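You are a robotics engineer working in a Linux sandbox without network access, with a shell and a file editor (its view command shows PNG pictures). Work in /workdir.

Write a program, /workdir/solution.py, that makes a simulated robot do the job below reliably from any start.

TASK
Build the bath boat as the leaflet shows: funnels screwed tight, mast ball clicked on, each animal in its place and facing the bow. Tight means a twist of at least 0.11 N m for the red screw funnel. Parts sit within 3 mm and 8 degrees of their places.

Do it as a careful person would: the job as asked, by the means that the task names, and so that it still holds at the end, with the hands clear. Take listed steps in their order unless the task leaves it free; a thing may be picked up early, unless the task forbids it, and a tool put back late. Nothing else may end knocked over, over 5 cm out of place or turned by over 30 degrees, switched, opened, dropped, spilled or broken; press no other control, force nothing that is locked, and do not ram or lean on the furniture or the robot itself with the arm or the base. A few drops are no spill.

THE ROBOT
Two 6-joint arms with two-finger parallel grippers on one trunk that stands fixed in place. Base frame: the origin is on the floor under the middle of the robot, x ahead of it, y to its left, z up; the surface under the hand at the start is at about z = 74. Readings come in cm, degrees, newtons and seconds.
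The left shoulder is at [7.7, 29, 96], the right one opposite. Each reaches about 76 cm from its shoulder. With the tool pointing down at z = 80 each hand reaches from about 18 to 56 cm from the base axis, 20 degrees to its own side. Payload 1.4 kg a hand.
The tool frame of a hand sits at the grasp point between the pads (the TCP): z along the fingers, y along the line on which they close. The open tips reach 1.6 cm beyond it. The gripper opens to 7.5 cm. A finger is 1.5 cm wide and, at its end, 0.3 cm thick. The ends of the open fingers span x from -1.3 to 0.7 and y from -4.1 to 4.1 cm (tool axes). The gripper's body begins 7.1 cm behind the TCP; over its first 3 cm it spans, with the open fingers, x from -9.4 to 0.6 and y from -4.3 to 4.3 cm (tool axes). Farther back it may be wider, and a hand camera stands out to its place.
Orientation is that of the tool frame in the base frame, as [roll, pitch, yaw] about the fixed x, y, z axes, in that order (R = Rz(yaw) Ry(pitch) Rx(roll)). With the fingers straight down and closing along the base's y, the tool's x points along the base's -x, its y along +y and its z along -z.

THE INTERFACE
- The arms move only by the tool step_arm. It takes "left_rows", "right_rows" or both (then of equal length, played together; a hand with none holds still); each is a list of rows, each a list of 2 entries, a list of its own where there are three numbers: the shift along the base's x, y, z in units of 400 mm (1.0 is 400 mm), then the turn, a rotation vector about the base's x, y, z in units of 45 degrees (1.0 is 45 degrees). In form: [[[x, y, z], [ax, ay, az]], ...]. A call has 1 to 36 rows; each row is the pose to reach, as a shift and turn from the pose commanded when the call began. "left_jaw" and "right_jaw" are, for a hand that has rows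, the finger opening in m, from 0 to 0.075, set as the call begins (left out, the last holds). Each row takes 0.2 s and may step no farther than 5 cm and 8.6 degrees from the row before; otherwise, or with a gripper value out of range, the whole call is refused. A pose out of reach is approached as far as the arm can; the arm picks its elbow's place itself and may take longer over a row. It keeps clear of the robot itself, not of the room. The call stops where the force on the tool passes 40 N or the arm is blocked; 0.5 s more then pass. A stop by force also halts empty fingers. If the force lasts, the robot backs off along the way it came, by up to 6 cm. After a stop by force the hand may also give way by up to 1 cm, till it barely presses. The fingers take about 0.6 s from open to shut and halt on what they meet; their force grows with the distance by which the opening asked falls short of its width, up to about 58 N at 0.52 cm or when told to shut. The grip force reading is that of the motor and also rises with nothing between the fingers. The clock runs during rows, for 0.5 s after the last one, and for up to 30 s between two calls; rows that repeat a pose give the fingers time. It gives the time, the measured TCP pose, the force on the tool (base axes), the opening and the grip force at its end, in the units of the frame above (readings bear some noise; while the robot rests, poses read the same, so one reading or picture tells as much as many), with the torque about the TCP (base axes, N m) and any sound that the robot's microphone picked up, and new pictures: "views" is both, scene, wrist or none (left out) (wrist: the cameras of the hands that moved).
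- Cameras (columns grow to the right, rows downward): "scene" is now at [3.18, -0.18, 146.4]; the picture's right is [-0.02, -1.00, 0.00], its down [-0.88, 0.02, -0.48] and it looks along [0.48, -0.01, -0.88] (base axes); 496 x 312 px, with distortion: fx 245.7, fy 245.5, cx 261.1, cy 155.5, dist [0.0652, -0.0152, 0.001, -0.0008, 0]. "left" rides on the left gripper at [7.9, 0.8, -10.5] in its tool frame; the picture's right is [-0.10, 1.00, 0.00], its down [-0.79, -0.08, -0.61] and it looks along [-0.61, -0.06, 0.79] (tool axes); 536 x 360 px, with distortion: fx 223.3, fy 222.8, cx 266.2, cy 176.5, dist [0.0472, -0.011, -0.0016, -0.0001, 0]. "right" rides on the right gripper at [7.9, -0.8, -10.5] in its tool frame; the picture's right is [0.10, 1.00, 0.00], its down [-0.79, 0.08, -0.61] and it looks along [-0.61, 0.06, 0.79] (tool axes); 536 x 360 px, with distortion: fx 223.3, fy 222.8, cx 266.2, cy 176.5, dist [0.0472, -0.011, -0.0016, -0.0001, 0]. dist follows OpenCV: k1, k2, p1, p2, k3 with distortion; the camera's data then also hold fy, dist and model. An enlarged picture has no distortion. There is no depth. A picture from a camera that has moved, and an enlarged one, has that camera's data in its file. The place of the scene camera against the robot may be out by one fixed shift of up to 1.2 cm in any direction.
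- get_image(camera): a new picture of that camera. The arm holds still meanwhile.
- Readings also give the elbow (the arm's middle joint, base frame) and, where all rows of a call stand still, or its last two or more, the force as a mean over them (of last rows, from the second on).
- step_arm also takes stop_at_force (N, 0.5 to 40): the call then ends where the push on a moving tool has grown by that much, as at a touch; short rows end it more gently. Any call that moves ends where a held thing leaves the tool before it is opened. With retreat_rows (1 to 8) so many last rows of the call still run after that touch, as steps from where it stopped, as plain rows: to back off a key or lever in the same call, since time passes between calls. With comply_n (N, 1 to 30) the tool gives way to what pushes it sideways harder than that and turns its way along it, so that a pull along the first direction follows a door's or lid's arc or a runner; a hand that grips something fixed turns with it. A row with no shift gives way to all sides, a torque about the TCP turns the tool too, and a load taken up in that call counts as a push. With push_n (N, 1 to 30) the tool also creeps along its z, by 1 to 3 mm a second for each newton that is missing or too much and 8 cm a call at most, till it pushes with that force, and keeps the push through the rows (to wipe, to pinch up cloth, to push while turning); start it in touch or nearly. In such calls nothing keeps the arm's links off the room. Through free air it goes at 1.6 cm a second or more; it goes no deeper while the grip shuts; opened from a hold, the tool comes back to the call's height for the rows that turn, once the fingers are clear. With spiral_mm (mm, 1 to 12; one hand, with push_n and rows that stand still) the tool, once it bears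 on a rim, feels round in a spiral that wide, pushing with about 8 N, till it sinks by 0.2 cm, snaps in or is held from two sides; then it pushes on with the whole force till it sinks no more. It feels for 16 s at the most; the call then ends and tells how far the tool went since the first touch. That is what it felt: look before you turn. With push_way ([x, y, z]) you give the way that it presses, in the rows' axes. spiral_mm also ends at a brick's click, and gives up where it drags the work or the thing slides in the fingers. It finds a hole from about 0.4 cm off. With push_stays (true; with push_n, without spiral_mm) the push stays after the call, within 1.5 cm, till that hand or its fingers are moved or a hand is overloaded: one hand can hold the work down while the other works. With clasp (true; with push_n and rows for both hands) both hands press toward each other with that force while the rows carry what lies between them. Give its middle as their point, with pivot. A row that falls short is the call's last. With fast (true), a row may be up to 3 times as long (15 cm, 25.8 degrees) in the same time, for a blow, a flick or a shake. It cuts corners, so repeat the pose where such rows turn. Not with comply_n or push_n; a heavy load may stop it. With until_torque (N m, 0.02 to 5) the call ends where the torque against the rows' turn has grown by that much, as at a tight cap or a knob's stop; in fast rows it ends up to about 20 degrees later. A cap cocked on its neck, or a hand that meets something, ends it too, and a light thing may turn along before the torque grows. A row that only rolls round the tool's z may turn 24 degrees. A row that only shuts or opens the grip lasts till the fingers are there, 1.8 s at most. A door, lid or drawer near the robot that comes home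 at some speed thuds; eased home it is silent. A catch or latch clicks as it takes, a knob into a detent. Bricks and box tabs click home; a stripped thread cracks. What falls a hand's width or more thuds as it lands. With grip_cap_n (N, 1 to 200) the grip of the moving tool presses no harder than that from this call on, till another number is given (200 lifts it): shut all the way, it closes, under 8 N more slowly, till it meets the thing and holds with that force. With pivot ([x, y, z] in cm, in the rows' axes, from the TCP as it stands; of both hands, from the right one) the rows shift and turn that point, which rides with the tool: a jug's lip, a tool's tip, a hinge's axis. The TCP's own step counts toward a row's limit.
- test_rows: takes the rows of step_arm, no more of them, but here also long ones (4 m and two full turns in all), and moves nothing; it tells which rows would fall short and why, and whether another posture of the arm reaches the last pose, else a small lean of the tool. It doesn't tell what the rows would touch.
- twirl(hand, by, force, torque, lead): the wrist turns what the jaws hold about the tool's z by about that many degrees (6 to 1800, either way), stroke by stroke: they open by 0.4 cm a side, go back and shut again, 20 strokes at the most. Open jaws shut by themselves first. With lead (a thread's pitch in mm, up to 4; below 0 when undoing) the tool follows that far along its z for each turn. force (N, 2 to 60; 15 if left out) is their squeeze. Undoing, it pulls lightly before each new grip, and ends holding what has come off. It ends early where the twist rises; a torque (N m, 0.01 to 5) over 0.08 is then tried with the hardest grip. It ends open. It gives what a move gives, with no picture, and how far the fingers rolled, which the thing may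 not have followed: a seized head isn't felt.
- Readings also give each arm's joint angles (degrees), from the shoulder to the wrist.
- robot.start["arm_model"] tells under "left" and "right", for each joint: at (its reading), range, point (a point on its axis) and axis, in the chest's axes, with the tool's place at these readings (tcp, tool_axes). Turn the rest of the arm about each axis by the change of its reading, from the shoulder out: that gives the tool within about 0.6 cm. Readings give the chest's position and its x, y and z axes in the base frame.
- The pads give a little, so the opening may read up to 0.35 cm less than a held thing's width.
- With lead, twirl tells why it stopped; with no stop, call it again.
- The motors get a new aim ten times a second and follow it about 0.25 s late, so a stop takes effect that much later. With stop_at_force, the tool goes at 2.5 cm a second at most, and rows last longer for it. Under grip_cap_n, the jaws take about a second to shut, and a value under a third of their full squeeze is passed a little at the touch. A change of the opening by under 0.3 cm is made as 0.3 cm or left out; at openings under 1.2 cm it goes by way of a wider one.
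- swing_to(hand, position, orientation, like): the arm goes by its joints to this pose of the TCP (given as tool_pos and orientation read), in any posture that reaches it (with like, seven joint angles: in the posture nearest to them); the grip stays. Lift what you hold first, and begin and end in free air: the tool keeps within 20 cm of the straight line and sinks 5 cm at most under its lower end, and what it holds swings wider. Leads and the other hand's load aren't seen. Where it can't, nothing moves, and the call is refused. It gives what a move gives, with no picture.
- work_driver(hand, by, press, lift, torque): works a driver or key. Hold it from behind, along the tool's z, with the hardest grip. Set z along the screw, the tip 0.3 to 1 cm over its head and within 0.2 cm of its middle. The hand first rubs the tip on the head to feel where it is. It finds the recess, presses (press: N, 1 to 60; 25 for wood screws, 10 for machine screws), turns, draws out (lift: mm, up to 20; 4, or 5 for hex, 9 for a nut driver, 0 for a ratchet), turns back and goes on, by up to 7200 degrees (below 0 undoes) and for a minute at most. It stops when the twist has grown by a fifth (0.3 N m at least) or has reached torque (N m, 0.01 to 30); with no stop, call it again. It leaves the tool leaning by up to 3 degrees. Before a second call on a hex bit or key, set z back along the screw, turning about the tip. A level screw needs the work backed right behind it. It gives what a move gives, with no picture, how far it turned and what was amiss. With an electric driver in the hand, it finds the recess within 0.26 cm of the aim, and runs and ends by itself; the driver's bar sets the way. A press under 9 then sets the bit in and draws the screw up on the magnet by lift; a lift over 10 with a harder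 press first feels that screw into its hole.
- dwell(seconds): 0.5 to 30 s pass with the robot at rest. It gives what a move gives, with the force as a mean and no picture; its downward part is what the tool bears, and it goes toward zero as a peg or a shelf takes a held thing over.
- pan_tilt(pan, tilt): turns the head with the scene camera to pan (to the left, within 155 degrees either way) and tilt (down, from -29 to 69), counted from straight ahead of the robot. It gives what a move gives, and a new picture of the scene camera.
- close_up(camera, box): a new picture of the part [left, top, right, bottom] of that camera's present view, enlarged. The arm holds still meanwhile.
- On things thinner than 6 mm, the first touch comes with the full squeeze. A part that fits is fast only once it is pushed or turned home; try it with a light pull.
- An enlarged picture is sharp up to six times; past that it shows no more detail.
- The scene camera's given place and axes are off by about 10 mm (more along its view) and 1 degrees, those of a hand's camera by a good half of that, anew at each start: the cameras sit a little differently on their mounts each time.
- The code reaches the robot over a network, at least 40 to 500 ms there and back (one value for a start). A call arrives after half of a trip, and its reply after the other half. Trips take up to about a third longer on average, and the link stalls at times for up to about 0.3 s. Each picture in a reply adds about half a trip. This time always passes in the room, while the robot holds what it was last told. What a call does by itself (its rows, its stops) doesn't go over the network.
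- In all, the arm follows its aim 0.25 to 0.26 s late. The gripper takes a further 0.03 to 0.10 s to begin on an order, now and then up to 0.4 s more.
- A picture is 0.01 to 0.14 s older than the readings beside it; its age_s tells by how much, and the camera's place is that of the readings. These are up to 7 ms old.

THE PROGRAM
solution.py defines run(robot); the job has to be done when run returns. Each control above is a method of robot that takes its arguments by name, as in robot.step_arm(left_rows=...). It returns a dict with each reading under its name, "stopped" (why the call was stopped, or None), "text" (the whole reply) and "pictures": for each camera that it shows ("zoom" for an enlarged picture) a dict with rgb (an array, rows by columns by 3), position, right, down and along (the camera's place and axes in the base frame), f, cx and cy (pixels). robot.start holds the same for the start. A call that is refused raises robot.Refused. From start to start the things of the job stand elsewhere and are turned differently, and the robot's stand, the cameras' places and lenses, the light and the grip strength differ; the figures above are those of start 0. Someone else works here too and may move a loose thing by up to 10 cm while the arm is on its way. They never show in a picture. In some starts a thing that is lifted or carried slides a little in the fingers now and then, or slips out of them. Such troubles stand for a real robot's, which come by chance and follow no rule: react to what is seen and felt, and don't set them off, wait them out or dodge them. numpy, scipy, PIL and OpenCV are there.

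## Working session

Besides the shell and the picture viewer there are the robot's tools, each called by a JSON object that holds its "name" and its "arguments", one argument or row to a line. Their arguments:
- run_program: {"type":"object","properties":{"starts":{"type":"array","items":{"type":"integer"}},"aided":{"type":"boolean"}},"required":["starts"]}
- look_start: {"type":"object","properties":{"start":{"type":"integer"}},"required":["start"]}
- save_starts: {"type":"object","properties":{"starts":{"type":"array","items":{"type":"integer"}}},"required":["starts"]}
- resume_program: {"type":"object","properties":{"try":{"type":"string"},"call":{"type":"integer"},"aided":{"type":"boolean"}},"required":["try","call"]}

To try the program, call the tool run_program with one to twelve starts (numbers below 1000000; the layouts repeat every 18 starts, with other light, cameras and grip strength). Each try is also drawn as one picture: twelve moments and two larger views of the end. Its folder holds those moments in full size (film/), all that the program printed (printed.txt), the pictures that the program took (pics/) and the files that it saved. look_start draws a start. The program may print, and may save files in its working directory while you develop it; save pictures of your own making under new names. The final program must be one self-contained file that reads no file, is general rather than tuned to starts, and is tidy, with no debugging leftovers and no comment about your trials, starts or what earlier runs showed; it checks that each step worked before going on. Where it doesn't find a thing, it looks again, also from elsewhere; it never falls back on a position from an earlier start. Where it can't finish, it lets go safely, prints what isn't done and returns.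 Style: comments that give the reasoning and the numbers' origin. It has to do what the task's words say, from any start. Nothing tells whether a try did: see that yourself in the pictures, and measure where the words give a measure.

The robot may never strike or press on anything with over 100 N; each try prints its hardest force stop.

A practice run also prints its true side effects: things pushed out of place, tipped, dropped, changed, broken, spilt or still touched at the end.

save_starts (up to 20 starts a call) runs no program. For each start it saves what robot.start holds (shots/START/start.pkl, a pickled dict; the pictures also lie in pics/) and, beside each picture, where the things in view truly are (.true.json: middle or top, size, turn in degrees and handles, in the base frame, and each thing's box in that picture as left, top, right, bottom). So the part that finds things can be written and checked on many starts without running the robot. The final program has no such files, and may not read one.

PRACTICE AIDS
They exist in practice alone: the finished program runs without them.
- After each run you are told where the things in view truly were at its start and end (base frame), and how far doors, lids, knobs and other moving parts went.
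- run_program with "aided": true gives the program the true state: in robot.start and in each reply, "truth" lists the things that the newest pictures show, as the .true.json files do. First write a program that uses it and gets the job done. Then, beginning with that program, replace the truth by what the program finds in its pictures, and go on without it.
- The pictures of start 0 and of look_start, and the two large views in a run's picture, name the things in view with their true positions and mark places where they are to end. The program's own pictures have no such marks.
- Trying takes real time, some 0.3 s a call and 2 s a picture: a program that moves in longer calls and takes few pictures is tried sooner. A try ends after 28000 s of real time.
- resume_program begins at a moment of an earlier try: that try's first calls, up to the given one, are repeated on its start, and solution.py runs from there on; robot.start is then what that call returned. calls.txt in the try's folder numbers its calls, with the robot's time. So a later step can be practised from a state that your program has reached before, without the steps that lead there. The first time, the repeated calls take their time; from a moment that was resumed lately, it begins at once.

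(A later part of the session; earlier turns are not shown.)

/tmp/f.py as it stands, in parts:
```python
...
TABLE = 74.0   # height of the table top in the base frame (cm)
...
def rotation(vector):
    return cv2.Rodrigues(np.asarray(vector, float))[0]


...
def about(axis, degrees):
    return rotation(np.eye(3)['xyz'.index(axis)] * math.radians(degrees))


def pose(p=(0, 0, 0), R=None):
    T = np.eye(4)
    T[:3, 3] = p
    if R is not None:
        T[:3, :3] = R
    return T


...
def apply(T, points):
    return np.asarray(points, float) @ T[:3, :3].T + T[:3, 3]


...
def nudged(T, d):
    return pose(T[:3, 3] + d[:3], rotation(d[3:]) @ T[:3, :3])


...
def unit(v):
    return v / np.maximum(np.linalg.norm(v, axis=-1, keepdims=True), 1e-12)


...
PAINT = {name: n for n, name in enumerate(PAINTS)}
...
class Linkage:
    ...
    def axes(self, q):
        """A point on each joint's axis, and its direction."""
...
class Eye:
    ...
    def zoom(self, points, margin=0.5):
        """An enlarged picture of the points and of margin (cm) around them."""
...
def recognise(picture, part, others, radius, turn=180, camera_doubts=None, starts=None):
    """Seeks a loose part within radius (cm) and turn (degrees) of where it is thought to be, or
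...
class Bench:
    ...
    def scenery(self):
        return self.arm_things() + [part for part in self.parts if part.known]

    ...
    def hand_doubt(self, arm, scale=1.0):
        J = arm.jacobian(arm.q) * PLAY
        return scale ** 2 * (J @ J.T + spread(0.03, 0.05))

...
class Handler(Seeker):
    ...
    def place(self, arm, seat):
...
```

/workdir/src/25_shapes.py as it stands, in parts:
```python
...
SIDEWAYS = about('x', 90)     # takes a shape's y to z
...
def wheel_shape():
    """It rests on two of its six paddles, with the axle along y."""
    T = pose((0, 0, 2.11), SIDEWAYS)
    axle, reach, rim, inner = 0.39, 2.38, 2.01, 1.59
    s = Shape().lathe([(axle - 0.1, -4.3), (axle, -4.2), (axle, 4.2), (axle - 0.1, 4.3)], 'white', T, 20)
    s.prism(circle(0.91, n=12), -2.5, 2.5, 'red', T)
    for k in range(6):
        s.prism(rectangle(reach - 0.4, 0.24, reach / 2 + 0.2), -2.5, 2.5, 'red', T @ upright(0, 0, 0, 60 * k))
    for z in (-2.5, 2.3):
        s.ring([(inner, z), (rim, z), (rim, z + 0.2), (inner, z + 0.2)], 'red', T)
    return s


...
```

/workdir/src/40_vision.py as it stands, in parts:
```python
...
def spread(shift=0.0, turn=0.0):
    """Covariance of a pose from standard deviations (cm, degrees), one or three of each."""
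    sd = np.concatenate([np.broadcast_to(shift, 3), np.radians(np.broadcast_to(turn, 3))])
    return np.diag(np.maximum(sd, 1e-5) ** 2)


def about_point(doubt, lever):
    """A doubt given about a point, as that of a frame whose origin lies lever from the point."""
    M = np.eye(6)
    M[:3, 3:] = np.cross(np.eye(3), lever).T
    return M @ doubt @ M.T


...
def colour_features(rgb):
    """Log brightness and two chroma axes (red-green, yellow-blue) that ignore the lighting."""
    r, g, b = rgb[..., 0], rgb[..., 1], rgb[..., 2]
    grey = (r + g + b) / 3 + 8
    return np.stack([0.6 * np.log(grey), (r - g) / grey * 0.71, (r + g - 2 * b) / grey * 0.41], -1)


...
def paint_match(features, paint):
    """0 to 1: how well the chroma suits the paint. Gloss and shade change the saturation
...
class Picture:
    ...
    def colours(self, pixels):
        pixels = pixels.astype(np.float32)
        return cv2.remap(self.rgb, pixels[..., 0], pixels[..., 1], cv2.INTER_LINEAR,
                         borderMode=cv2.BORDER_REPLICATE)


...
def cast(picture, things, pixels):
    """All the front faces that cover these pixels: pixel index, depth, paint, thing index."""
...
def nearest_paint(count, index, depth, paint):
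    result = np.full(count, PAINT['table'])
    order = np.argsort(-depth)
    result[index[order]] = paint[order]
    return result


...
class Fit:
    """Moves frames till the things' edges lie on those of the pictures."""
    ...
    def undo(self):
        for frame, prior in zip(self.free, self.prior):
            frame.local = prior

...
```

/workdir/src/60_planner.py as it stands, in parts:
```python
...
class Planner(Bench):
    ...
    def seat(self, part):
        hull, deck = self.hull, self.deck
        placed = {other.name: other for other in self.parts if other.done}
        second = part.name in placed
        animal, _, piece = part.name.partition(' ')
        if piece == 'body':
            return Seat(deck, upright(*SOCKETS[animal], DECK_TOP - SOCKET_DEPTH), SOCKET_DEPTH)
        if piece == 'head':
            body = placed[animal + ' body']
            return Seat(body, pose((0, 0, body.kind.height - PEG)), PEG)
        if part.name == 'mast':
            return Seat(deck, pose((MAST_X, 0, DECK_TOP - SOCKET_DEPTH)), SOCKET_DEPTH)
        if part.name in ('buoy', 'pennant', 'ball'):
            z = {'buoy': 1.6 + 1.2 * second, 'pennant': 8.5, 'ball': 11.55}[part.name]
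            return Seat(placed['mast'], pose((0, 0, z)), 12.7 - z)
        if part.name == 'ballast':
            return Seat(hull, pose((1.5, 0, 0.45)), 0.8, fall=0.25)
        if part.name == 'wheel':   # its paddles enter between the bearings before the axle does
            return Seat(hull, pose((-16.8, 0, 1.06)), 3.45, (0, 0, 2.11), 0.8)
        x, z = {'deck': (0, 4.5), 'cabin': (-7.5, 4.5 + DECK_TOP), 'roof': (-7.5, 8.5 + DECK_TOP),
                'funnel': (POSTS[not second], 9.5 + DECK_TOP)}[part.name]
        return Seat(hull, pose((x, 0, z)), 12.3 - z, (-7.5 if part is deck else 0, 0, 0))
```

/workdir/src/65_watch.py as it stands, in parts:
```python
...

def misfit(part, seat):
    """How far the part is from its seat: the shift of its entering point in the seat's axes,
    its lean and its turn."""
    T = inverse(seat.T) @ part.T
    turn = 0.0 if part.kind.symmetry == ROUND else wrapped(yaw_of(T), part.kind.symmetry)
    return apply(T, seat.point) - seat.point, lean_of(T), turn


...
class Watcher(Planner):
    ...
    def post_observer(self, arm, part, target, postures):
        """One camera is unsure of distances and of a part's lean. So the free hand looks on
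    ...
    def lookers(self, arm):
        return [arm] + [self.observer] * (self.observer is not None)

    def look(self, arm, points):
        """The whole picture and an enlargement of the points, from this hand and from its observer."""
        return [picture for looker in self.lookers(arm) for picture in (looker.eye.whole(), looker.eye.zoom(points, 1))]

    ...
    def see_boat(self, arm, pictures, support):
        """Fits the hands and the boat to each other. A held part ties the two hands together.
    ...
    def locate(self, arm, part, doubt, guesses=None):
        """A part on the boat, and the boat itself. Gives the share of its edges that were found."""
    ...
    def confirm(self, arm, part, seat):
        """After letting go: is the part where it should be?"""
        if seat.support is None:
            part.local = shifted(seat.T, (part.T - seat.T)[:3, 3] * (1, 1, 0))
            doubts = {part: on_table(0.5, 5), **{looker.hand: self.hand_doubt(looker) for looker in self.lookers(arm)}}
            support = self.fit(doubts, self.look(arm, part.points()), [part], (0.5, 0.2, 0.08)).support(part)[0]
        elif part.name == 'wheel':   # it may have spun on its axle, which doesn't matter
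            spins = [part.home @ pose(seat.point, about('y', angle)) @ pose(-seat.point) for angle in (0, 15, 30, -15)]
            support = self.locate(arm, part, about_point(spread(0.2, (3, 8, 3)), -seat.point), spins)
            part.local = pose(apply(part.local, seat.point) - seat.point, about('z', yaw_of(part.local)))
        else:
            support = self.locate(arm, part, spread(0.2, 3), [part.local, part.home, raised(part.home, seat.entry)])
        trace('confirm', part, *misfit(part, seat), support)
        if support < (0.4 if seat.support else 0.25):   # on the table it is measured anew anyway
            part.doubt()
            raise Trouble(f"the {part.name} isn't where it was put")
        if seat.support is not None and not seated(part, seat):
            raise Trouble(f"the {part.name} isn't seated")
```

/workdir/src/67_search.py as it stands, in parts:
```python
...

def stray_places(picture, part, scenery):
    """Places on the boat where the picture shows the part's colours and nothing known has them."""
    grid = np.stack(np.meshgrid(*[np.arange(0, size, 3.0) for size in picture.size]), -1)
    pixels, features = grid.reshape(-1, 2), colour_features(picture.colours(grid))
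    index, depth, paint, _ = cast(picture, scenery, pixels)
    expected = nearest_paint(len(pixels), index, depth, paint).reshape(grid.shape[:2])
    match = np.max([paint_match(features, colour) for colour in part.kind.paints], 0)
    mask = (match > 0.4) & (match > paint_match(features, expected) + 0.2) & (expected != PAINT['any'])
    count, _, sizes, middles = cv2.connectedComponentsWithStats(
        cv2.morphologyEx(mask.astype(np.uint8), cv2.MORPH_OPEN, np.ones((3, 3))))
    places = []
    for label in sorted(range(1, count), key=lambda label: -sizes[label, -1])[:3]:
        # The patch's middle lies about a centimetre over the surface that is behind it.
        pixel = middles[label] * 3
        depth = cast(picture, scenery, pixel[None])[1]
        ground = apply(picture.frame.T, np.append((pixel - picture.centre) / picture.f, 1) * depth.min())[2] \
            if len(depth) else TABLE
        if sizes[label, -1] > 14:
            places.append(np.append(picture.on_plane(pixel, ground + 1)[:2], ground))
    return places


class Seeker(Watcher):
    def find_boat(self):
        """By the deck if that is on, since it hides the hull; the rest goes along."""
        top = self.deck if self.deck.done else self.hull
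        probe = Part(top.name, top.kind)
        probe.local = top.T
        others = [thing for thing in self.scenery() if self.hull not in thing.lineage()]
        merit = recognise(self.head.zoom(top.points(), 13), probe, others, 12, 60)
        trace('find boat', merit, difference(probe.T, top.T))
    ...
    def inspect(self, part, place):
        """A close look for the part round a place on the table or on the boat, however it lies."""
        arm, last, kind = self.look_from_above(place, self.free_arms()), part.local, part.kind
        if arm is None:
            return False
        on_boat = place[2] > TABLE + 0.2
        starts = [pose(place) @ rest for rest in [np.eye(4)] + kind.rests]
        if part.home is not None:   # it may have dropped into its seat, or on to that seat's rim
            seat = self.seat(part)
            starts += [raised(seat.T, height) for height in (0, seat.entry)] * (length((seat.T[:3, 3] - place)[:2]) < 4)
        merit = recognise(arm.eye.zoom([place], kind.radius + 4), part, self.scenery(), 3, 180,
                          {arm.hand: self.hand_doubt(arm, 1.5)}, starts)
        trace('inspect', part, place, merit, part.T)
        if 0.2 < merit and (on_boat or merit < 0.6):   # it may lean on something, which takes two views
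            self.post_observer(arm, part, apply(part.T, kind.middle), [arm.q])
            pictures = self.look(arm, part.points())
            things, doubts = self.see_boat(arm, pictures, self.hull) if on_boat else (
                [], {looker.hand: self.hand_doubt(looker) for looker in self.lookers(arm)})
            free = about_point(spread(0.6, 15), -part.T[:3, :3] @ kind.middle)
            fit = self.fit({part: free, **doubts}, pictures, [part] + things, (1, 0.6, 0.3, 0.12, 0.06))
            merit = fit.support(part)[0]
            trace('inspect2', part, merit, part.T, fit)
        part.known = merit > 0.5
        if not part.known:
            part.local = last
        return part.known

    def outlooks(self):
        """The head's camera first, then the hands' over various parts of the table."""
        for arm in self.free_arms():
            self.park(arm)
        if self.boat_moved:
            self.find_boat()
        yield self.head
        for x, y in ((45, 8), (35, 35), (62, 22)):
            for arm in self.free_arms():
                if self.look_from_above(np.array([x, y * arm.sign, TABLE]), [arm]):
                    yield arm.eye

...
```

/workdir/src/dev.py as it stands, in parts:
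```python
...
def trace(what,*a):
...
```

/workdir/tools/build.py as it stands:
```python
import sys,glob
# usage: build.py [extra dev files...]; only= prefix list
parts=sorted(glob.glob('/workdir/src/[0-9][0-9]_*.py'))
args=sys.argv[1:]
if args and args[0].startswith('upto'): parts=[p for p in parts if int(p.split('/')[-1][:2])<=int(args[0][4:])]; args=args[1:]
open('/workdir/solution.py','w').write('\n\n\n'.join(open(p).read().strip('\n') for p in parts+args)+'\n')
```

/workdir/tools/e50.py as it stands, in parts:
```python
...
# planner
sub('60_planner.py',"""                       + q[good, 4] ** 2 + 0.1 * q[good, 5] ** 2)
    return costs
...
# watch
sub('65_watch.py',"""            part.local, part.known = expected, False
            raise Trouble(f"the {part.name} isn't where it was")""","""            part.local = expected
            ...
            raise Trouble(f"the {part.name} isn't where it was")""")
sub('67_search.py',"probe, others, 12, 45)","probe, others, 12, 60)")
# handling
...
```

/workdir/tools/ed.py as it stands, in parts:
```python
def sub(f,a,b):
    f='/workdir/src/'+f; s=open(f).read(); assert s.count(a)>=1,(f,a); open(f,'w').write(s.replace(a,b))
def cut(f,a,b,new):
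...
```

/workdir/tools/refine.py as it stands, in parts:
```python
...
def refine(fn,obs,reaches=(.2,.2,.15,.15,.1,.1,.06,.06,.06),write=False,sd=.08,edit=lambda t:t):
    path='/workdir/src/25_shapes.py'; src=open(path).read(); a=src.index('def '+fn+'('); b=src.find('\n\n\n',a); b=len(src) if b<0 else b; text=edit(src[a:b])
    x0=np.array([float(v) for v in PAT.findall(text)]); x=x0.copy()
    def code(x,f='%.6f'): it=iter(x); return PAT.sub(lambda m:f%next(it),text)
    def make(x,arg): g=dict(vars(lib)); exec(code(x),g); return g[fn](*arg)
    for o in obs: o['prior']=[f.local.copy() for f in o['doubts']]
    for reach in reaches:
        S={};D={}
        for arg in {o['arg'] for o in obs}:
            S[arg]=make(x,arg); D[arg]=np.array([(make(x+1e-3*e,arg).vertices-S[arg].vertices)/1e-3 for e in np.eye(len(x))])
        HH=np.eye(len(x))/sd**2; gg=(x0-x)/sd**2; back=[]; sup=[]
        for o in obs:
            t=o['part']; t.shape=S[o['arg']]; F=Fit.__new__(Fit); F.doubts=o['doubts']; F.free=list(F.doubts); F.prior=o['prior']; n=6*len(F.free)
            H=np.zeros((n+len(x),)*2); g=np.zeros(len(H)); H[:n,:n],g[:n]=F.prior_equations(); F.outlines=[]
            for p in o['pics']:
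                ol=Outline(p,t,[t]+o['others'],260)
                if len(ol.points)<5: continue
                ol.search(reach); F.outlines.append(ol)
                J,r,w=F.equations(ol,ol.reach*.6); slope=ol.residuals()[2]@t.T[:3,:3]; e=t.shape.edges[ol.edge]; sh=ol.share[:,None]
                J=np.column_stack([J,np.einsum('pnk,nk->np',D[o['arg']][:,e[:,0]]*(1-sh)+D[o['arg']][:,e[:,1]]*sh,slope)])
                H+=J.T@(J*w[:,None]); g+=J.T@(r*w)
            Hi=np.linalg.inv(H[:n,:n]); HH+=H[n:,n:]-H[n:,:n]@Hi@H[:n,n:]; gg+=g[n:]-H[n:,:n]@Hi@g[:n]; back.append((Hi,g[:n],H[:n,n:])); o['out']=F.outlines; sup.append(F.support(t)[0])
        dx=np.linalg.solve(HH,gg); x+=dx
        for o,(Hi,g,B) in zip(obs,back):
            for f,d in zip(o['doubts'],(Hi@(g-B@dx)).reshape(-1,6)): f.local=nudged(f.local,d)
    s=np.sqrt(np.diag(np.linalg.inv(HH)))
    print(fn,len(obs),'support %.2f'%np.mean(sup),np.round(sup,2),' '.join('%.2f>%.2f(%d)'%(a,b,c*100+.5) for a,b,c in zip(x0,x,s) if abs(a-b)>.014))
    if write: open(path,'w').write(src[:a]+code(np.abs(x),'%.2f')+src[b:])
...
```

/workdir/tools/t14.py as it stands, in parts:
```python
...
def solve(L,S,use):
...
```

```bash
cd /workdir && sed -n '1,138p' src/40_vision.py; sed -n '330,360p' src/40_vision.py
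```

```text
# --------------------------------------------------------------------------
# Fitting shapes to pictures
# --------------------------------------------------------------------------

def spread(shift=0.0, turn=0.0):
    """Covariance of a pose from standard deviations (cm, degrees), one or three of each."""
    sd = np.concatenate([np.broadcast_to(shift, 3), np.radians(np.broadcast_to(turn, 3))])
    return np.diag(np.maximum(sd, 1e-5) ** 2)


def about_point(doubt, lever):
    """A doubt given about a point, as that of a frame whose origin lies lever from the point."""
    M = np.eye(6)
    M[:3, 3:] = np.cross(np.eye(3), lever).T
    return M @ doubt @ M.T


class Frame:
    """A pose relative to a parent; a thing is a frame that has a shape."""

    def __init__(self, local, parent=None, shape=None):
        self.local, self.parent, self.shape = local.copy(), parent, shape

    @property
    def T(self):
        return self.local if self.parent is None else self.parent.T @ self.local

    def lineage(self):
        return [self] + ([] if self.parent is None else self.parent.lineage())


def colour_features(rgb):
    """Log brightness and two chroma axes (red-green, yellow-blue) that ignore the lighting."""
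    r, g, b = rgb[..., 0], rgb[..., 1], rgb[..., 2]
    grey = (r + g + b) / 3 + 8
    return np.stack([0.6 * np.log(grey), (r - g) / grey * 0.71, (r + g - 2 * b) / grey * 0.41], -1)


PAINT_FEATURES = colour_features(np.array(list(PAINTS.values()), np.float32))


def paint_match(features, paint):
    """0 to 1: how well the chroma suits the paint. Gloss and shade change the saturation
    much more than the hue, so the saturation is judged more loosely."""
    wanted = PAINT_FEATURES[paint][..., 1:]
    strength = np.linalg.norm(wanted, axis=-1)
    way = unit(wanted)
    along = features[..., 1] * way[..., 0] + features[..., 2] * way[..., 1]
    across = features[..., 1] * way[..., 1] - features[..., 2] * way[..., 0]
    off = np.where(strength < 0.01, np.hypot(features[..., 1], features[..., 2]), across)
    loose = np.where(paint == PAINT['stripes'], 0.6, 0.07 + 0.33 * strength)
    return np.exp(-0.5 * (((along - strength) / loose) ** 2 + (off / (0.07 + 0.08 * strength)) ** 2))


class Picture:
    """An undistorted, colour-balanced picture whose camera rides on a frame."""

    def __init__(self, data, frame, balance):
        rgb = data['rgb'].astype(np.float32)
        self.f, self.centre = float(data['f']), np.array([data['cx'], data['cy']], float)
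        if data.get('dist') is not None:
            ideal = np.array([[self.f, 0, data['cx']], [0, self.f, data['cy']], [0, 0, 1]])
            real = ideal.copy()
            real[1, 1] = data.get('fy', self.f)
            maps = cv2.initUndistortRectifyMap(real, np.array(data['dist'], float), None, ideal,
                                               rgb.shape[1::-1], cv2.CV_32FC1)
            rgb = cv2.remap(rgb, *maps, cv2.INTER_CUBIC, borderMode=cv2.BORDER_REPLICATE)
        self.rgb = cv2.GaussianBlur(np.clip(rgb, 0, 255) * balance.astype(np.float32), (0, 0), 0.7)
        self.size = np.array(rgb.shape[1::-1])
        self.frame = frame

    def pixels(self, points):
        """Pixels of points given in the camera's axes."""
        return points[..., :2] / np.maximum(points[..., 2:], 0.5) * self.f + self.centre

    def project(self, points):
        return self.pixels(apply(inverse(self.frame.T), points))

    def on_plane(self, pixel, z):
        T = self.frame.T
        pixel = np.asarray(pixel, float)
        way = np.concatenate([(pixel - self.centre) / self.f, np.ones(pixel.shape[:-1] + (1,))], -1) @ T[:3, :3].T
        return T[:3, 3] + way * (z - T[2, 3]) / np.minimum(way[..., 2:], -1e-3)

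    def colours(self, pixels):
        pixels = pixels.astype(np.float32)
        return cv2.remap(self.rgb, pixels[..., 0], pixels[..., 1], cv2.INTER_LINEAR,
                         borderMode=cv2.BORDER_REPLICATE)


def camera_pose(data):
    u, _, v = np.linalg.svd(np.column_stack([data['right'], data['down'], data['along']]))
    return pose(data['position'], u @ v)


def colour_balance(rgb):
    """Channel gains that make the many nearly grey pixels (table, walls) truly grey."""
    pixels = rgb[::3, ::3].reshape(-1, 3).astype(float)
    pixels = pixels[(pixels.mean(1) > 50) & (np.ptp(pixels, axis=1) < 0.3 * pixels.mean(1))]
    return 1 / np.median(pixels / pixels.mean(1, keepdims=True), 0) if len(pixels) else np.ones(3)


def cast(picture, things, pixels):
    """All the front faces that cover these pixels: pixel index, depth, paint, thing index."""
    view = inverse(picture.frame.T)
    hits = [(np.zeros(0, int), np.zeros(0), np.zeros(0, int), np.zeros(0, int))]
    low, high = pixels.min(0), pixels.max(0)
    for number, thing in enumerate(things):
        V = apply(view @ thing.T, thing.shape.vertices)
        P = picture.pixels(V)
        if np.any(P.min(0) > high) or np.any(P.max(0) < low):
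            continue
        corners, depth = P[thing.shape.triangles], V[thing.shape.triangles, 2]
        u, v = corners[:, 1] - corners[:, 0], corners[:, 2] - corners[:, 0]
        area = u[:, 0] * v[:, 1] - u[:, 1] * v[:, 0]
        a, b = corners.min(1), corners.max(1)
        front = np.flatnonzero((area < -1e-6) & (depth.min(1) > 1) & (a < high).all(1) & (b > low).all(1))
        near = np.flatnonzero((pixels > P.min(0)).all(1) & (pixels < P.max(0)).all(1))
        x, y = pixels[near, :1], pixels[near, 1:]
        i, k = np.nonzero((x >= a[front, 0]) & (x <= b[front, 0]) & (y >= a[front, 1]) & (y <= b[front, 1]))
        i, k = near[i], front[k]
        d = pixels[i] - corners[k, 0]
        s = (d[:, 0] * v[k, 1] - d[:, 1] * v[k, 0]) / area[k]
        t = (u[k, 0] * d[:, 1] - u[k, 1] * d[:, 0]) / area[k]
        inside = (s >= 0) & (t >= 0) & (s + t <= 1)
        i, k, s, t = i[inside], k[inside], s[inside], t[inside]
        z = 1 / ((1 - s - t) / depth[k, 0] + s / depth[k, 1] + t / depth[k, 2])
        hits.append((i, z, thing.shape.face_paint[k], np.full(len(i), number)))
    return [np.concatenate(column) for column in zip(*hits)]


def nearest_paint(count, index, depth, paint):
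    result = np.full(count, PAINT['table'])
    order = np.argsort(-depth)
    result[index[order]] = paint[order]
    return result


    matches, results = {}, []
    scenery = [thing] + [other for other in others if other is not thing]
    penalty = 1 - 0.1 * np.add.outer(*[np.linspace(-1, 1, 2 * n + 1, dtype=np.float32) ** 2] * 2)
    for yaw in yaws:
        thing.local = upright(*pivot, yaw) @ pose(-pivot) @ start
        outline = Outline(picture, thing, scenery, 45)
        clear = np.flatnonzero(~outline.faint)
        if len(clear) < 8:
            continue
        total = np.zeros((2 * n + 1, 2 * n + 1), np.float32)
        for k in clear:
            inside, outside = outline.inside[k], outline.outside[k]
            if (inside, outside) not in matches:
                way = unit((PAINT_FEATURES[inside] - PAINT_FEATURES[outside]) * (0.5, 1, 1))
                matches[inside, outside] = (paint_match(features, inside).astype(np.float32),
                                            (features @ way).astype(np.float32))
            match, contrast = matches[inside, outside]
            a, b = [np.s_[y:y + 2 * n + 1, x:x + 2 * n + 1] for x, y in
                    (np.rint((outline.found[k] + 0.5) / step + 2.5 + s * outline.normal[k]).astype(int)
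                     for s in (-1.2, 1.2))]
            rise = np.maximum(contrast[a] - contrast[b], 0)
            total += match[a] * rise / (rise + 0.1)
        total *= penalty / len(clear)
        y, x = np.unravel_index(total.argmax(), total.shape)
        here = apply(thing.T, middle)
        there = picture.on_plane(picture.project(here) + step * np.array([x - n, y - n]), here[2])
        results.append((float(total[y, x]), shifted(thing.T, there - here)))
    thing.local = start
    return sorted(results, key=lambda result: -result[0])
```

```bash
cd /workdir && cp -r src backup/src_before_038 && sed -n 1,30p src/10_geom.py && grep -n "^def " src/10_geom.py | cut -c1-110 && grep -n "^PAINTS" -A8 src/2*.py | cut -c1-160
```

```text
"""Builds the bath boat as its leaflet shows.

The parts fit each other to a millimetre, while the hands are read centimetres wrong and move
in jerks. So nothing is done by the readings alone:

- Every part has a mesh, whose edges are fitted to the pictures to tell where it is.
- The deck and the hull first serve as landmarks to calibrate both arms and all three cameras.
- For each part a planner picks the arm and the grip that suit both its place on the table
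  and its seat. If none does, the part is put down on the way and taken anew.
- One hand brings the part while the other's camera watches from the side. The part is measured
  against its seat before it goes in, when it has entered, and after it has been let go.
- Whatever doesn't turn out as expected raises Trouble. The hands then back off, what is lost
  is looked for, and the step is taken again.

Lengths are in cm, in the robot's base frame.
"""

import collections
import contextlib
import copy
import functools
import itertools
import math

import cv2
import numpy as np
from scipy.linalg import block_diag

cv2.setNumThreads(1)

38:def rotation(vector):
42:def rotation_vector(R):
50:def about(axis, degrees):
54:def pose(p=(0, 0, 0), R=None):
62:def upright(x, y, z, yaw=0.0):
66:def inverse(T):
70:def apply(T, points):
74:def shifted(T, d):
78:def raised(T, dz):
82:def difference(A, B):
87:def nudged(T, d):
91:def between(A, B, share):
95:def yaw_of(T):
99:def lean_of(T):
103:def slant_of(hands):
108:def wrapped(degrees, period=360.0):
112:def length(v):
116:def unit(v):
120:def hand_pose(p, yaw=0.0, tilt=0.0):
src/20_mesh.py:6:PAINTS = {
src/20_mesh.py-7-    'table': (100, 100, 100), 'blue': (34, 66, 112), 'cream': (166, 153, 128),
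src/20_mesh.py-8-    'white': (168, 164, 156), 'steel': (140, 140, 138), 'black': (42, 41, 41),
src/20_mesh.py-9-    'red': (124, 38, 33), 'green': (42, 100, 54), 'yellow': (160, 128, 36),
src/20_mesh.py-10-    'orange': (150, 76, 33), 'tan': (136, 100, 62), 'brown': (84, 52, 31),
src/20_mesh.py-11-    'navy': (32, 44, 60), 'shade': (90, 82, 65), 'stripes': (160, 104, 98), 'any': (55, 55, 55)}
src/20_mesh.py-12-PAINT = {name: n for n, name in enumerate(PAINTS)}
src/20_mesh.py-13-
src/20_mesh.py-14-
```

```bash
cd /workdir/tools && python - <<'E'
from ed import *
cut('67_search.py',"def stray_places(","class Seeker(Watcher):",'''class Backdrop:
    """A grid over a picture, with how far off the known things are and how well they explain its colours."""

    def __init__(self, picture, scenery, step):
        grid = np.stack(np.meshgrid(*[np.arange(0.0, size, step) for size in picture.size]), -1)
        self.picture, self.step, self.rows = picture, step, len(grid)
        self.pixels, self.features = grid.reshape(-1, 2), colour_features(picture.colours(grid)).reshape(-1, 3)
        index, depth, paint, _ = cast(picture, scenery, self.pixels)
        self.depth = np.full(len(self.pixels), np.inf)
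        np.minimum.at(self.depth, index, depth)
        expected = nearest_paint(len(self.pixels), index, depth, paint)
        self.explained = np.where(expected == PAINT['any'], 1, paint_match(self.features, expected))

    def strays(self, part):
        """The middles of the largest patches that have the part's colours where nothing known has them."""
        match = np.max([paint_match(self.features, paint) for paint in part.kind.paints], 0)
        mask = ((match > 0.4) & (match > self.explained + 0.2)).reshape(self.rows, -1).astype(np.uint8)
        count, _, sizes, middles = cv2.connectedComponentsWithStats(
            cv2.morphologyEx(mask, cv2.MORPH_OPEN, np.ones((3, 3))))
        labels = sorted(range(1, count), key=lambda label: -sizes[label, -1])[:3]
        return [middles[label] * self.step for label in labels if sizes[label, -1] > 14]

    def gain(self, part):
        """By how much better the colours are explained with the part where it is now."""
        index, depth, paint, _ = cast(self.picture, [part], self.pixels)
        front = depth < self.depth[index] + 0.3
        paints = nearest_paint(len(self.pixels), index[front], depth[front], paint[front])
        seen = paints != PAINT['table']
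        return np.sum(paint_match(self.features[seen], paints[seen]) - np.maximum(self.explained[seen], 0.3))


def stray_places(picture, part, scenery):
    """Where on the boat the part may lie: a patch is about a centimetre over the surface behind it."""
    places = []
    for pixel in Backdrop(picture, scenery, 3).strays(part):
        depth = cast(picture, scenery, pixel[None])[1]
        ground = apply(picture.frame.T, picture.ray(pixel) * depth.min())[2] if len(depth) else TABLE
        places.append(np.append(picture.on_plane(pixel, ground + 1)[:2], ground))
    return places


def tumbled_poses(pictures, part, scenery, random):
    """Poses, turned any way, in which the part would cover the stray patches of two enlargements."""
    backdrops, middle = [Backdrop(picture, scenery, 8) for picture in pictures], part.kind.middle
    patches = [backdrop.strays(part)[:1] for backdrop in backdrops]
    if len(pictures) < 2 or not all(patches):
        return []
    # The point nearest to both lines of sight.
    sights = [unit(picture.frame.T[:3, :3] @ picture.ray(patch[0])) for picture, patch in zip(pictures, patches)]
    across = np.array([np.eye(3) - np.outer(sight, sight) for sight in sights])
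    centre = np.linalg.solve(across.sum(0), sum(A @ picture.frame.T[:3, 3] for A, picture in zip(across, pictures)))

    def gain(T):
        part.local = T @ pose(-middle)
        return sum(backdrop.gain(part) for backdrop in backdrops)

    poses = sorted((pose(centre, rotation(vector)) for vector in random.normal(0, 2, (500, 3))), key=gain)[-16:]
    for size in (1, 1, 0.7, 0.7, 0.4, 0.4):
        steps = size * random.normal(0, [0.3] * 3 + [0.2] * 3, (len(poses), 10, 6))
        poses = [max([T] + [nudged(T, step) for step in row], key=gain) for T, row in zip(poses, steps)]
    return [T @ pose(-middle) for T in sorted(poses, key=gain)[-10:]]


''')
cut('67_search.py',"        merit = recognise(arm.eye.zoom([place]","        part.known = merit > 0.5",'''        picture, scenery = arm.eye.zoom([place], kind.radius + 4), self.scenery()
        merit = recognise(picture, part, scenery, 3, 180, {arm.hand: self.hand_doubt(arm, 1.5)}, starts)
        trace('inspect', part, place, merit, part.T)
        if on_boat or merit < 0.6:
            targets = [picture.on_plane(pixel, place[2] + 1.5) for pixel in Backdrop(picture, scenery, 8).strays(part)]
            targets += [apply(part.T, kind.middle)] * (merit > 0.2)
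            merit = self.see_leaning(arm, part, targets[0], on_boat) if targets else 0
''')
sub('67_search.py',"    def outlooks(self):",'''    def see_leaning(self, arm, part, target, on_boat):
        """A part that has dropped may lean on something any way, which takes two views to tell.
        Gives the share of its edges that were found."""
        self.post_observer(arm, part, target, [arm.q])
        pictures = self.look(arm, target + (part.kind.radius + 1.5) * np.vstack([np.eye(3), -np.eye(3)]))
        things, doubts = self.see_boat(arm, pictures, self.hull) if on_boat else (
            [], {looker.hand: self.hand_doubt(looker) for looker in self.lookers(arm)})
        best = (-1, None)
        for part.local in [part.local] + tumbled_poses(pictures[1::2], part, self.scenery(), self.random):
            free = about_point(spread(0.6, 15), -part.T[:3, :3] @ part.kind.middle)
            fit = Fit({part: free, **doubts}, [(pictures, [part] + things, self.scenery())],
                      (1, 0.6, 0.3, 0.12, 0.06), 160)
            trace('inspect2', part, fit.support(part)[0], part.T, fit)
            best = max(best, (fit.support(part)[0], part.local), key=lambda entry: entry[0])
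            fit.undo()
        support, part.local = best
        if part.name == 'wheel':   # it is taken by whichever paddles are on top
            part.local = max(spun(part.local, range(0, 360, 60)), key=lambda T: T[2, 2])
        return support

    def outlooks(self):''')
sub('65_watch.py','''            spins = [part.home @ pose(seat.point, about('y', angle)) @ pose(-seat.point) for angle in (0, 15, 30, -15)]
            support = self.locate(arm, part, about_point(spread(0.2, (3, 8, 3)), -seat.point), spins)
''','''            doubt = about_point(spread(0.2, (3, 8, 3)), -seat.point)
            support = self.locate(arm, part, doubt, spun(part.home, (0, 15, 30, -15)))
''')
sub('65_watch.py','''def misfit(part, seat):''','''def spun(wheel, angles):
    """The wheel's pose after each of these turns about its axle."""
    return [wheel @ pose(AXLE, about('y', angle)) @ pose(-AXLE) for angle in angles]


def misfit(part, seat):''')
sub('40_vision.py','''    def on_plane(self, pixel, z):
        T = self.frame.T
        pixel = np.asarray(pixel, float)
        way = np.concatenate([(pixel - self.centre) / self.f, np.ones(pixel.shape[:-1] + (1,))], -1) @ T[:3, :3].T
''','''    def ray(self, pixel):
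        """The point at a depth of 1 behind a pixel, in the camera's axes."""
        return np.concatenate([(pixel - self.centre) / self.f, np.ones(np.shape(pixel)[:-1] + (1,))], -1)

    def on_plane(self, pixel, z):
        T = self.frame.T
        way = self.ray(pixel) @ T[:3, :3].T
''')
sub('25_shapes.py',"    T = pose((0, 0, 2.11), SIDEWAYS)","    T = pose(AXLE, SIDEWAYS)")
sub('60_planner.py',"3.45, (0, 0, 2.11), 0.8)","3.45, AXLE, 0.8)")
E
cd /workdir; sed -n 1,22p src/25_shapes.py
```

```text
# --------------------------------------------------------------------------
# The parts' shapes (cm), measured in close-up pictures. Each stands on z = 0;
# on the boat x points to the bow and y to port.
# --------------------------------------------------------------------------

POSTS = (-10.2, -4.8)                                   # x of the hull's two posts
SOCKETS = {'fox': (0.1, 2.8), 'lion': (0.1, -2.8), 'giraffe': (9.7, 0.0)}
FUR = {'fox': 'orange', 'lion': 'tan', 'giraffe': 'yellow'}   # also the colour of its socket
MAST_X = 4.8
DECK_TOP, SOCKET_DEPTH, PEG = 1.40, 1.0, 0.90            # PEG: height of a body's square neck peg
FORWARD = about('y', 90)      # takes a shape's axis to x
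SIDEWAYS = about('x', 90)     # takes a shape's y to z


def boat_outline(port_side):
    half = np.array(port_side, float)
    return np.vstack([half * (1, -1), half[-2::-1]])


GUNWALE = boat_outline([(-14, 6), (2.93, 6), (7.49, 5.19), (11.28, 3.20), (14, 0)])
```

```bash
cd /workdir && ls && wc -l src/*.py && diff -rq src backup/src_before_038; cat tools/go.sh; cat tools/final.py
```

```text
F.json
P.json
backup
cams.pkl
dev.json
off
pics
runs
scenes.pkl
shots
sight.pkl
solution.py
src
src_025
start0
tools
   125 src/10_geom.py
   113 src/20_mesh.py
   183 src/25_shapes.py
    89 src/30_linkage.py
   165 src/35_parts.py
   363 src/40_vision.py
   248 src/42_eyes.py
   224 src/45_arm.py
   132 src/50_room.py
   228 src/55_bench.py
   233 src/60_planner.py
   275 src/65_watch.py
   162 src/67_search.py
   372 src/70_handling.py
   231 src/80_job.py
     8 src/90_run.py
    38 src/base0.py
   116 src/dev.py
   118 src/dev_models.py
    21 src/kin0.py
    20 src/x_body.py
    64 src/x_cal.py
    21 src/x_cam.py
    68 src/x_far.py
    35 src/x_job.py
    22 src/x_meet.py
    39 src/x_pos.py
     2 src/x_setup.py
    16 src/x_str.py
    15 src/x_tiles.py
  3746 total
Files src/25_shapes.py and backup/src_before_038/25_shapes.py differ
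Files src/40_vision.py and backup/src_before_038/40_vision.py differ
Files src/60_planner.py and backup/src_before_038/60_planner.py differ
Files src/65_watch.py and backup/src_before_038/65_watch.py differ
Files src/67_search.py and backup/src_before_038/67_search.py differ
#!/bin/bash
# go.sh 'json' : write dev.json and build the dev program
cd /workdir; echo "$1" > dev.json; python tools/build.py ${2:-src/x_job.py} src/dev.py; python -m pyflakes solution.py 2>/dev/null | grep -v "imported but unused\|redefinition" | head; python -c "import ast;ast.parse(open('solution.py').read())"
# final.py : build /workdir/solution.py without the development hooks
import ast,glob,sys
src='\n\n\n'.join(open(p).read().strip('\n') for p in sorted(glob.glob('/workdir/src/[0-9][0-9]_*.py')))+'\n'
lines=src.split('\n'); drop=set()
for node in ast.walk(ast.parse(src)):
    if isinstance(node,ast.Expr) and isinstance(node.value,ast.Call) and getattr(node.value.func,'id','')=='trace':
        drop|=set(range(node.lineno-1,node.end_lineno))
out='\n'.join(l for k,l in enumerate(lines) if k not in drop)
ast.parse(out); assert 'trace' not in out
open(sys.argv[1] if len(sys.argv)>1 else '/workdir/solution.py','w').write(out)
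print(len(out),'bytes',out.count('\n'),'lines; long:',sum(len(l)>120 for l in out.split('\n')))
```

```bash
cd /workdir && cat src/67_search.py
```

```text
# --------------------------------------------------------------------------
# Finding what is lost: moved by someone, hidden, dropped or fallen over
# --------------------------------------------------------------------------

class Backdrop:
    """A grid over a picture, with how far off the known things are and how well they explain its colours."""

    def __init__(self, picture, scenery, step):
        grid = np.stack(np.meshgrid(*[np.arange(0.0, size, step) for size in picture.size]), -1)
        self.picture, self.step, self.rows = picture, step, len(grid)
        self.pixels, self.features = grid.reshape(-1, 2), colour_features(picture.colours(grid)).reshape(-1, 3)
        index, depth, paint, _ = cast(picture, scenery, self.pixels)
        self.depth = np.full(len(self.pixels), np.inf)
        np.minimum.at(self.depth, index, depth)
        expected = nearest_paint(len(self.pixels), index, depth, paint)
        self.explained = np.where(expected == PAINT['any'], 1, paint_match(self.features, expected))

    def strays(self, part):
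        """The middles of the largest patches that have the part's colours where nothing known has them."""
        match = np.max([paint_match(self.features, paint) for paint in part.kind.paints], 0)
        mask = ((match > 0.4) & (match > self.explained + 0.2)).reshape(self.rows, -1).astype(np.uint8)
        count, _, sizes, middles = cv2.connectedComponentsWithStats(
            cv2.morphologyEx(mask, cv2.MORPH_OPEN, np.ones((3, 3))))
        labels = sorted(range(1, count), key=lambda label: -sizes[label, -1])[:3]
        return [middles[label] * self.step for label in labels if sizes[label, -1] > 14]

    def gain(self, part):
        """By how much better the colours are explained with the part where it is now."""
        index, depth, paint, _ = cast(self.picture, [part], self.pixels)
        front = depth < self.depth[index] + 0.3
        paints = nearest_paint(len(self.pixels), index[front], depth[front], paint[front])
        seen = paints != PAINT['table']
        return np.sum(paint_match(self.features[seen], paints[seen]) - np.maximum(self.explained[seen], 0.3))


def stray_places(picture, part, scenery):
    """Where on the boat the part may lie: a patch is about a centimetre over the surface behind it."""
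    places = []
    for pixel in Backdrop(picture, scenery, 3).strays(part):
        depth = cast(picture, scenery, pixel[None])[1]
        ground = apply(picture.frame.T, picture.ray(pixel) * depth.min())[2] if len(depth) else TABLE
        places.append(np.append(picture.on_plane(pixel, ground + 1)[:2], ground))
    return places


def tumbled_poses(pictures, part, scenery, random):
    """Poses, turned any way, in which the part would cover the stray patches of two enlargements."""
    backdrops, middle = [Backdrop(picture, scenery, 8) for picture in pictures], part.kind.middle
    patches = [backdrop.strays(part)[:1] for backdrop in backdrops]
    if len(pictures) < 2 or not all(patches):
        return []
    # The point nearest to both lines of sight.
    sights = [unit(picture.frame.T[:3, :3] @ picture.ray(patch[0])) for picture, patch in zip(pictures, patches)]
    across = np.array([np.eye(3) - np.outer(sight, sight) for sight in sights])
    centre = np.linalg.solve(across.sum(0), sum(A @ picture.frame.T[:3, 3] for A, picture in zip(across, pictures)))

    def gain(T):
        part.local = T @ pose(-middle)
        return sum(backdrop.gain(part) for backdrop in backdrops)

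    poses = sorted((pose(centre, rotation(vector)) for vector in random.normal(0, 2, (500, 3))), key=gain)[-16:]
    for size in (1, 1, 0.7, 0.7, 0.4, 0.4):
        steps = size * random.normal(0, [0.3] * 3 + [0.2] * 3, (len(poses), 10, 6))
        poses = [max([T] + [nudged(T, step) for step in row], key=gain) for T, row in zip(poses, steps)]
    return [T @ pose(-middle) for T in sorted(poses, key=gain)[-10:]]


class Seeker(Watcher):
    def find_boat(self):
        """By the deck if that is on, since it hides the hull; the rest goes along."""
        top = self.deck if self.deck.done else self.hull
        probe = Part(top.name, top.kind)
        probe.local = top.T
        others = [thing for thing in self.scenery() if self.hull not in thing.lineage()]
        merit = recognise(self.head.zoom(top.points(), 13), probe, others, 12, 60)
        trace('find boat', merit, difference(probe.T, top.T))
        if merit < 0.3:
            raise Trouble("the boat isn't to be seen")
        self.hull.local, self.boat_moved = levelled(probe.T @ inverse(top.T) @ self.hull.T), False

    def look_from_above(self, place, arms):
        """Brings one of the hands' cameras over a place. Gives its arm, or None."""
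        ring = level(circle(2.5, *place[:2], 12), place[2] + 0.5)
        _, q, arm = min(((*self.viewpoint(arm, place, (40, 70), [ring], self.columns(arm, other_arm=False)), arm)
                         for arm in arms), key=lambda option: option[0])
        if q is None:
            return None
        self.make_way(arm)
        self.go(arm, q)
        arm.stroke(arm.modelled(q))
        return arm

    def inspect(self, part, place):
        """A close look for the part round a place on the table or on the boat, however it lies."""
        arm, last, kind = self.look_from_above(place, self.free_arms()), part.local, part.kind
        if arm is None:
            return False
        on_boat = place[2] > TABLE + 0.2
        starts = [pose(place) @ rest for rest in [np.eye(4)] + kind.rests]
        if part.home is not None:   # it may have dropped into its seat, or on to that seat's rim
            seat = self.seat(part)
            starts += [raised(seat.T, height) for height in (0, seat.entry)] * (length((seat.T[:3, 3] - place)[:2]) < 4)
        picture, scenery = arm.eye.zoom([place], kind.radius + 4), self.scenery()
        merit = recognise(picture, part, scenery, 3, 180, {arm.hand: self.hand_doubt(arm, 1.5)}, starts)
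        trace('inspect', part, place, merit, part.T)
        if on_boat or merit < 0.6:
            targets = [picture.on_plane(pixel, place[2] + 1.5) for pixel in Backdrop(picture, scenery, 8).strays(part)]
            targets += [apply(part.T, kind.middle)] * (merit > 0.2)
            merit = self.see_leaning(arm, part, targets[0], on_boat) if targets else 0
        part.known = merit > 0.5
        if not part.known:
            part.local = last
        return part.known

    def see_leaning(self, arm, part, target, on_boat):
        """A part that has dropped may lean on something any way, which takes two views to tell.
        Gives the share of its edges that were found."""
        self.post_observer(arm, part, target, [arm.q])
        pictures = self.look(arm, target + (part.kind.radius + 1.5) * np.vstack([np.eye(3), -np.eye(3)]))
        things, doubts = self.see_boat(arm, pictures, self.hull) if on_boat else (
            [], {looker.hand: self.hand_doubt(looker) for looker in self.lookers(arm)})
        best = (-1, None)
        for part.local in [part.local] + tumbled_poses(pictures[1::2], part, self.scenery(), self.random):
            free = about_point(spread(0.6, 15), -part.T[:3, :3] @ part.kind.middle)
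            fit = Fit({part: free, **doubts}, [(pictures, [part] + things, self.scenery())],
                      (1, 0.6, 0.3, 0.12, 0.06), 160)
            trace('inspect2', part, fit.support(part)[0], part.T, fit)
            best = max(best, (fit.support(part)[0], part.local), key=lambda entry: entry[0])
            fit.undo()
        support, part.local = best
        if part.name == 'wheel':   # it is taken by whichever paddles are on top
            part.local = max(spun(part.local, range(0, 360, 60)), key=lambda T: T[2, 2])
        return support

    def outlooks(self):
        """The head's camera first, then the hands' over various parts of the table."""
        for arm in self.free_arms():
            self.park(arm)
        if self.boat_moved:
            self.find_boat()
        yield self.head
        for x, y in ((45, 8), (35, 35), (62, 22)):
            for arm in self.free_arms():
                if self.look_from_above(np.array([x, y * arm.sign, TABLE]), [arm]):
                    yield arm.eye

    def search(self):
        """Looks till the places of all parts are known, or there is nowhere else to look from."""
        for eye in self.outlooks():
            plan = survey(eye, self.parts, self.arm_things())
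            lost = [part for part in self.parts if not part.known and self.holder(part) is None]
            boat = eye.zoom(self.hull.points(), 5) if lost and self.hull.done else None
            scenery = self.scenery()
            places = {part: [np.append(spot[:2], TABLE) for spot, kinds in plan.spots(scenery, [part.kind]) if kinds]
                      + (stray_places(boat, part, scenery) if boat else []) for part in lost}
            for part in lost:
                trace('lost', part, part.T, places[part])
                for place in sorted(places[part], key=lambda place: length((place - part.T[:3, 3])[:2]))[:3]:
                    if self.inspect(part, place):
                        break
            if all(part.known for part in lost):
                return
```

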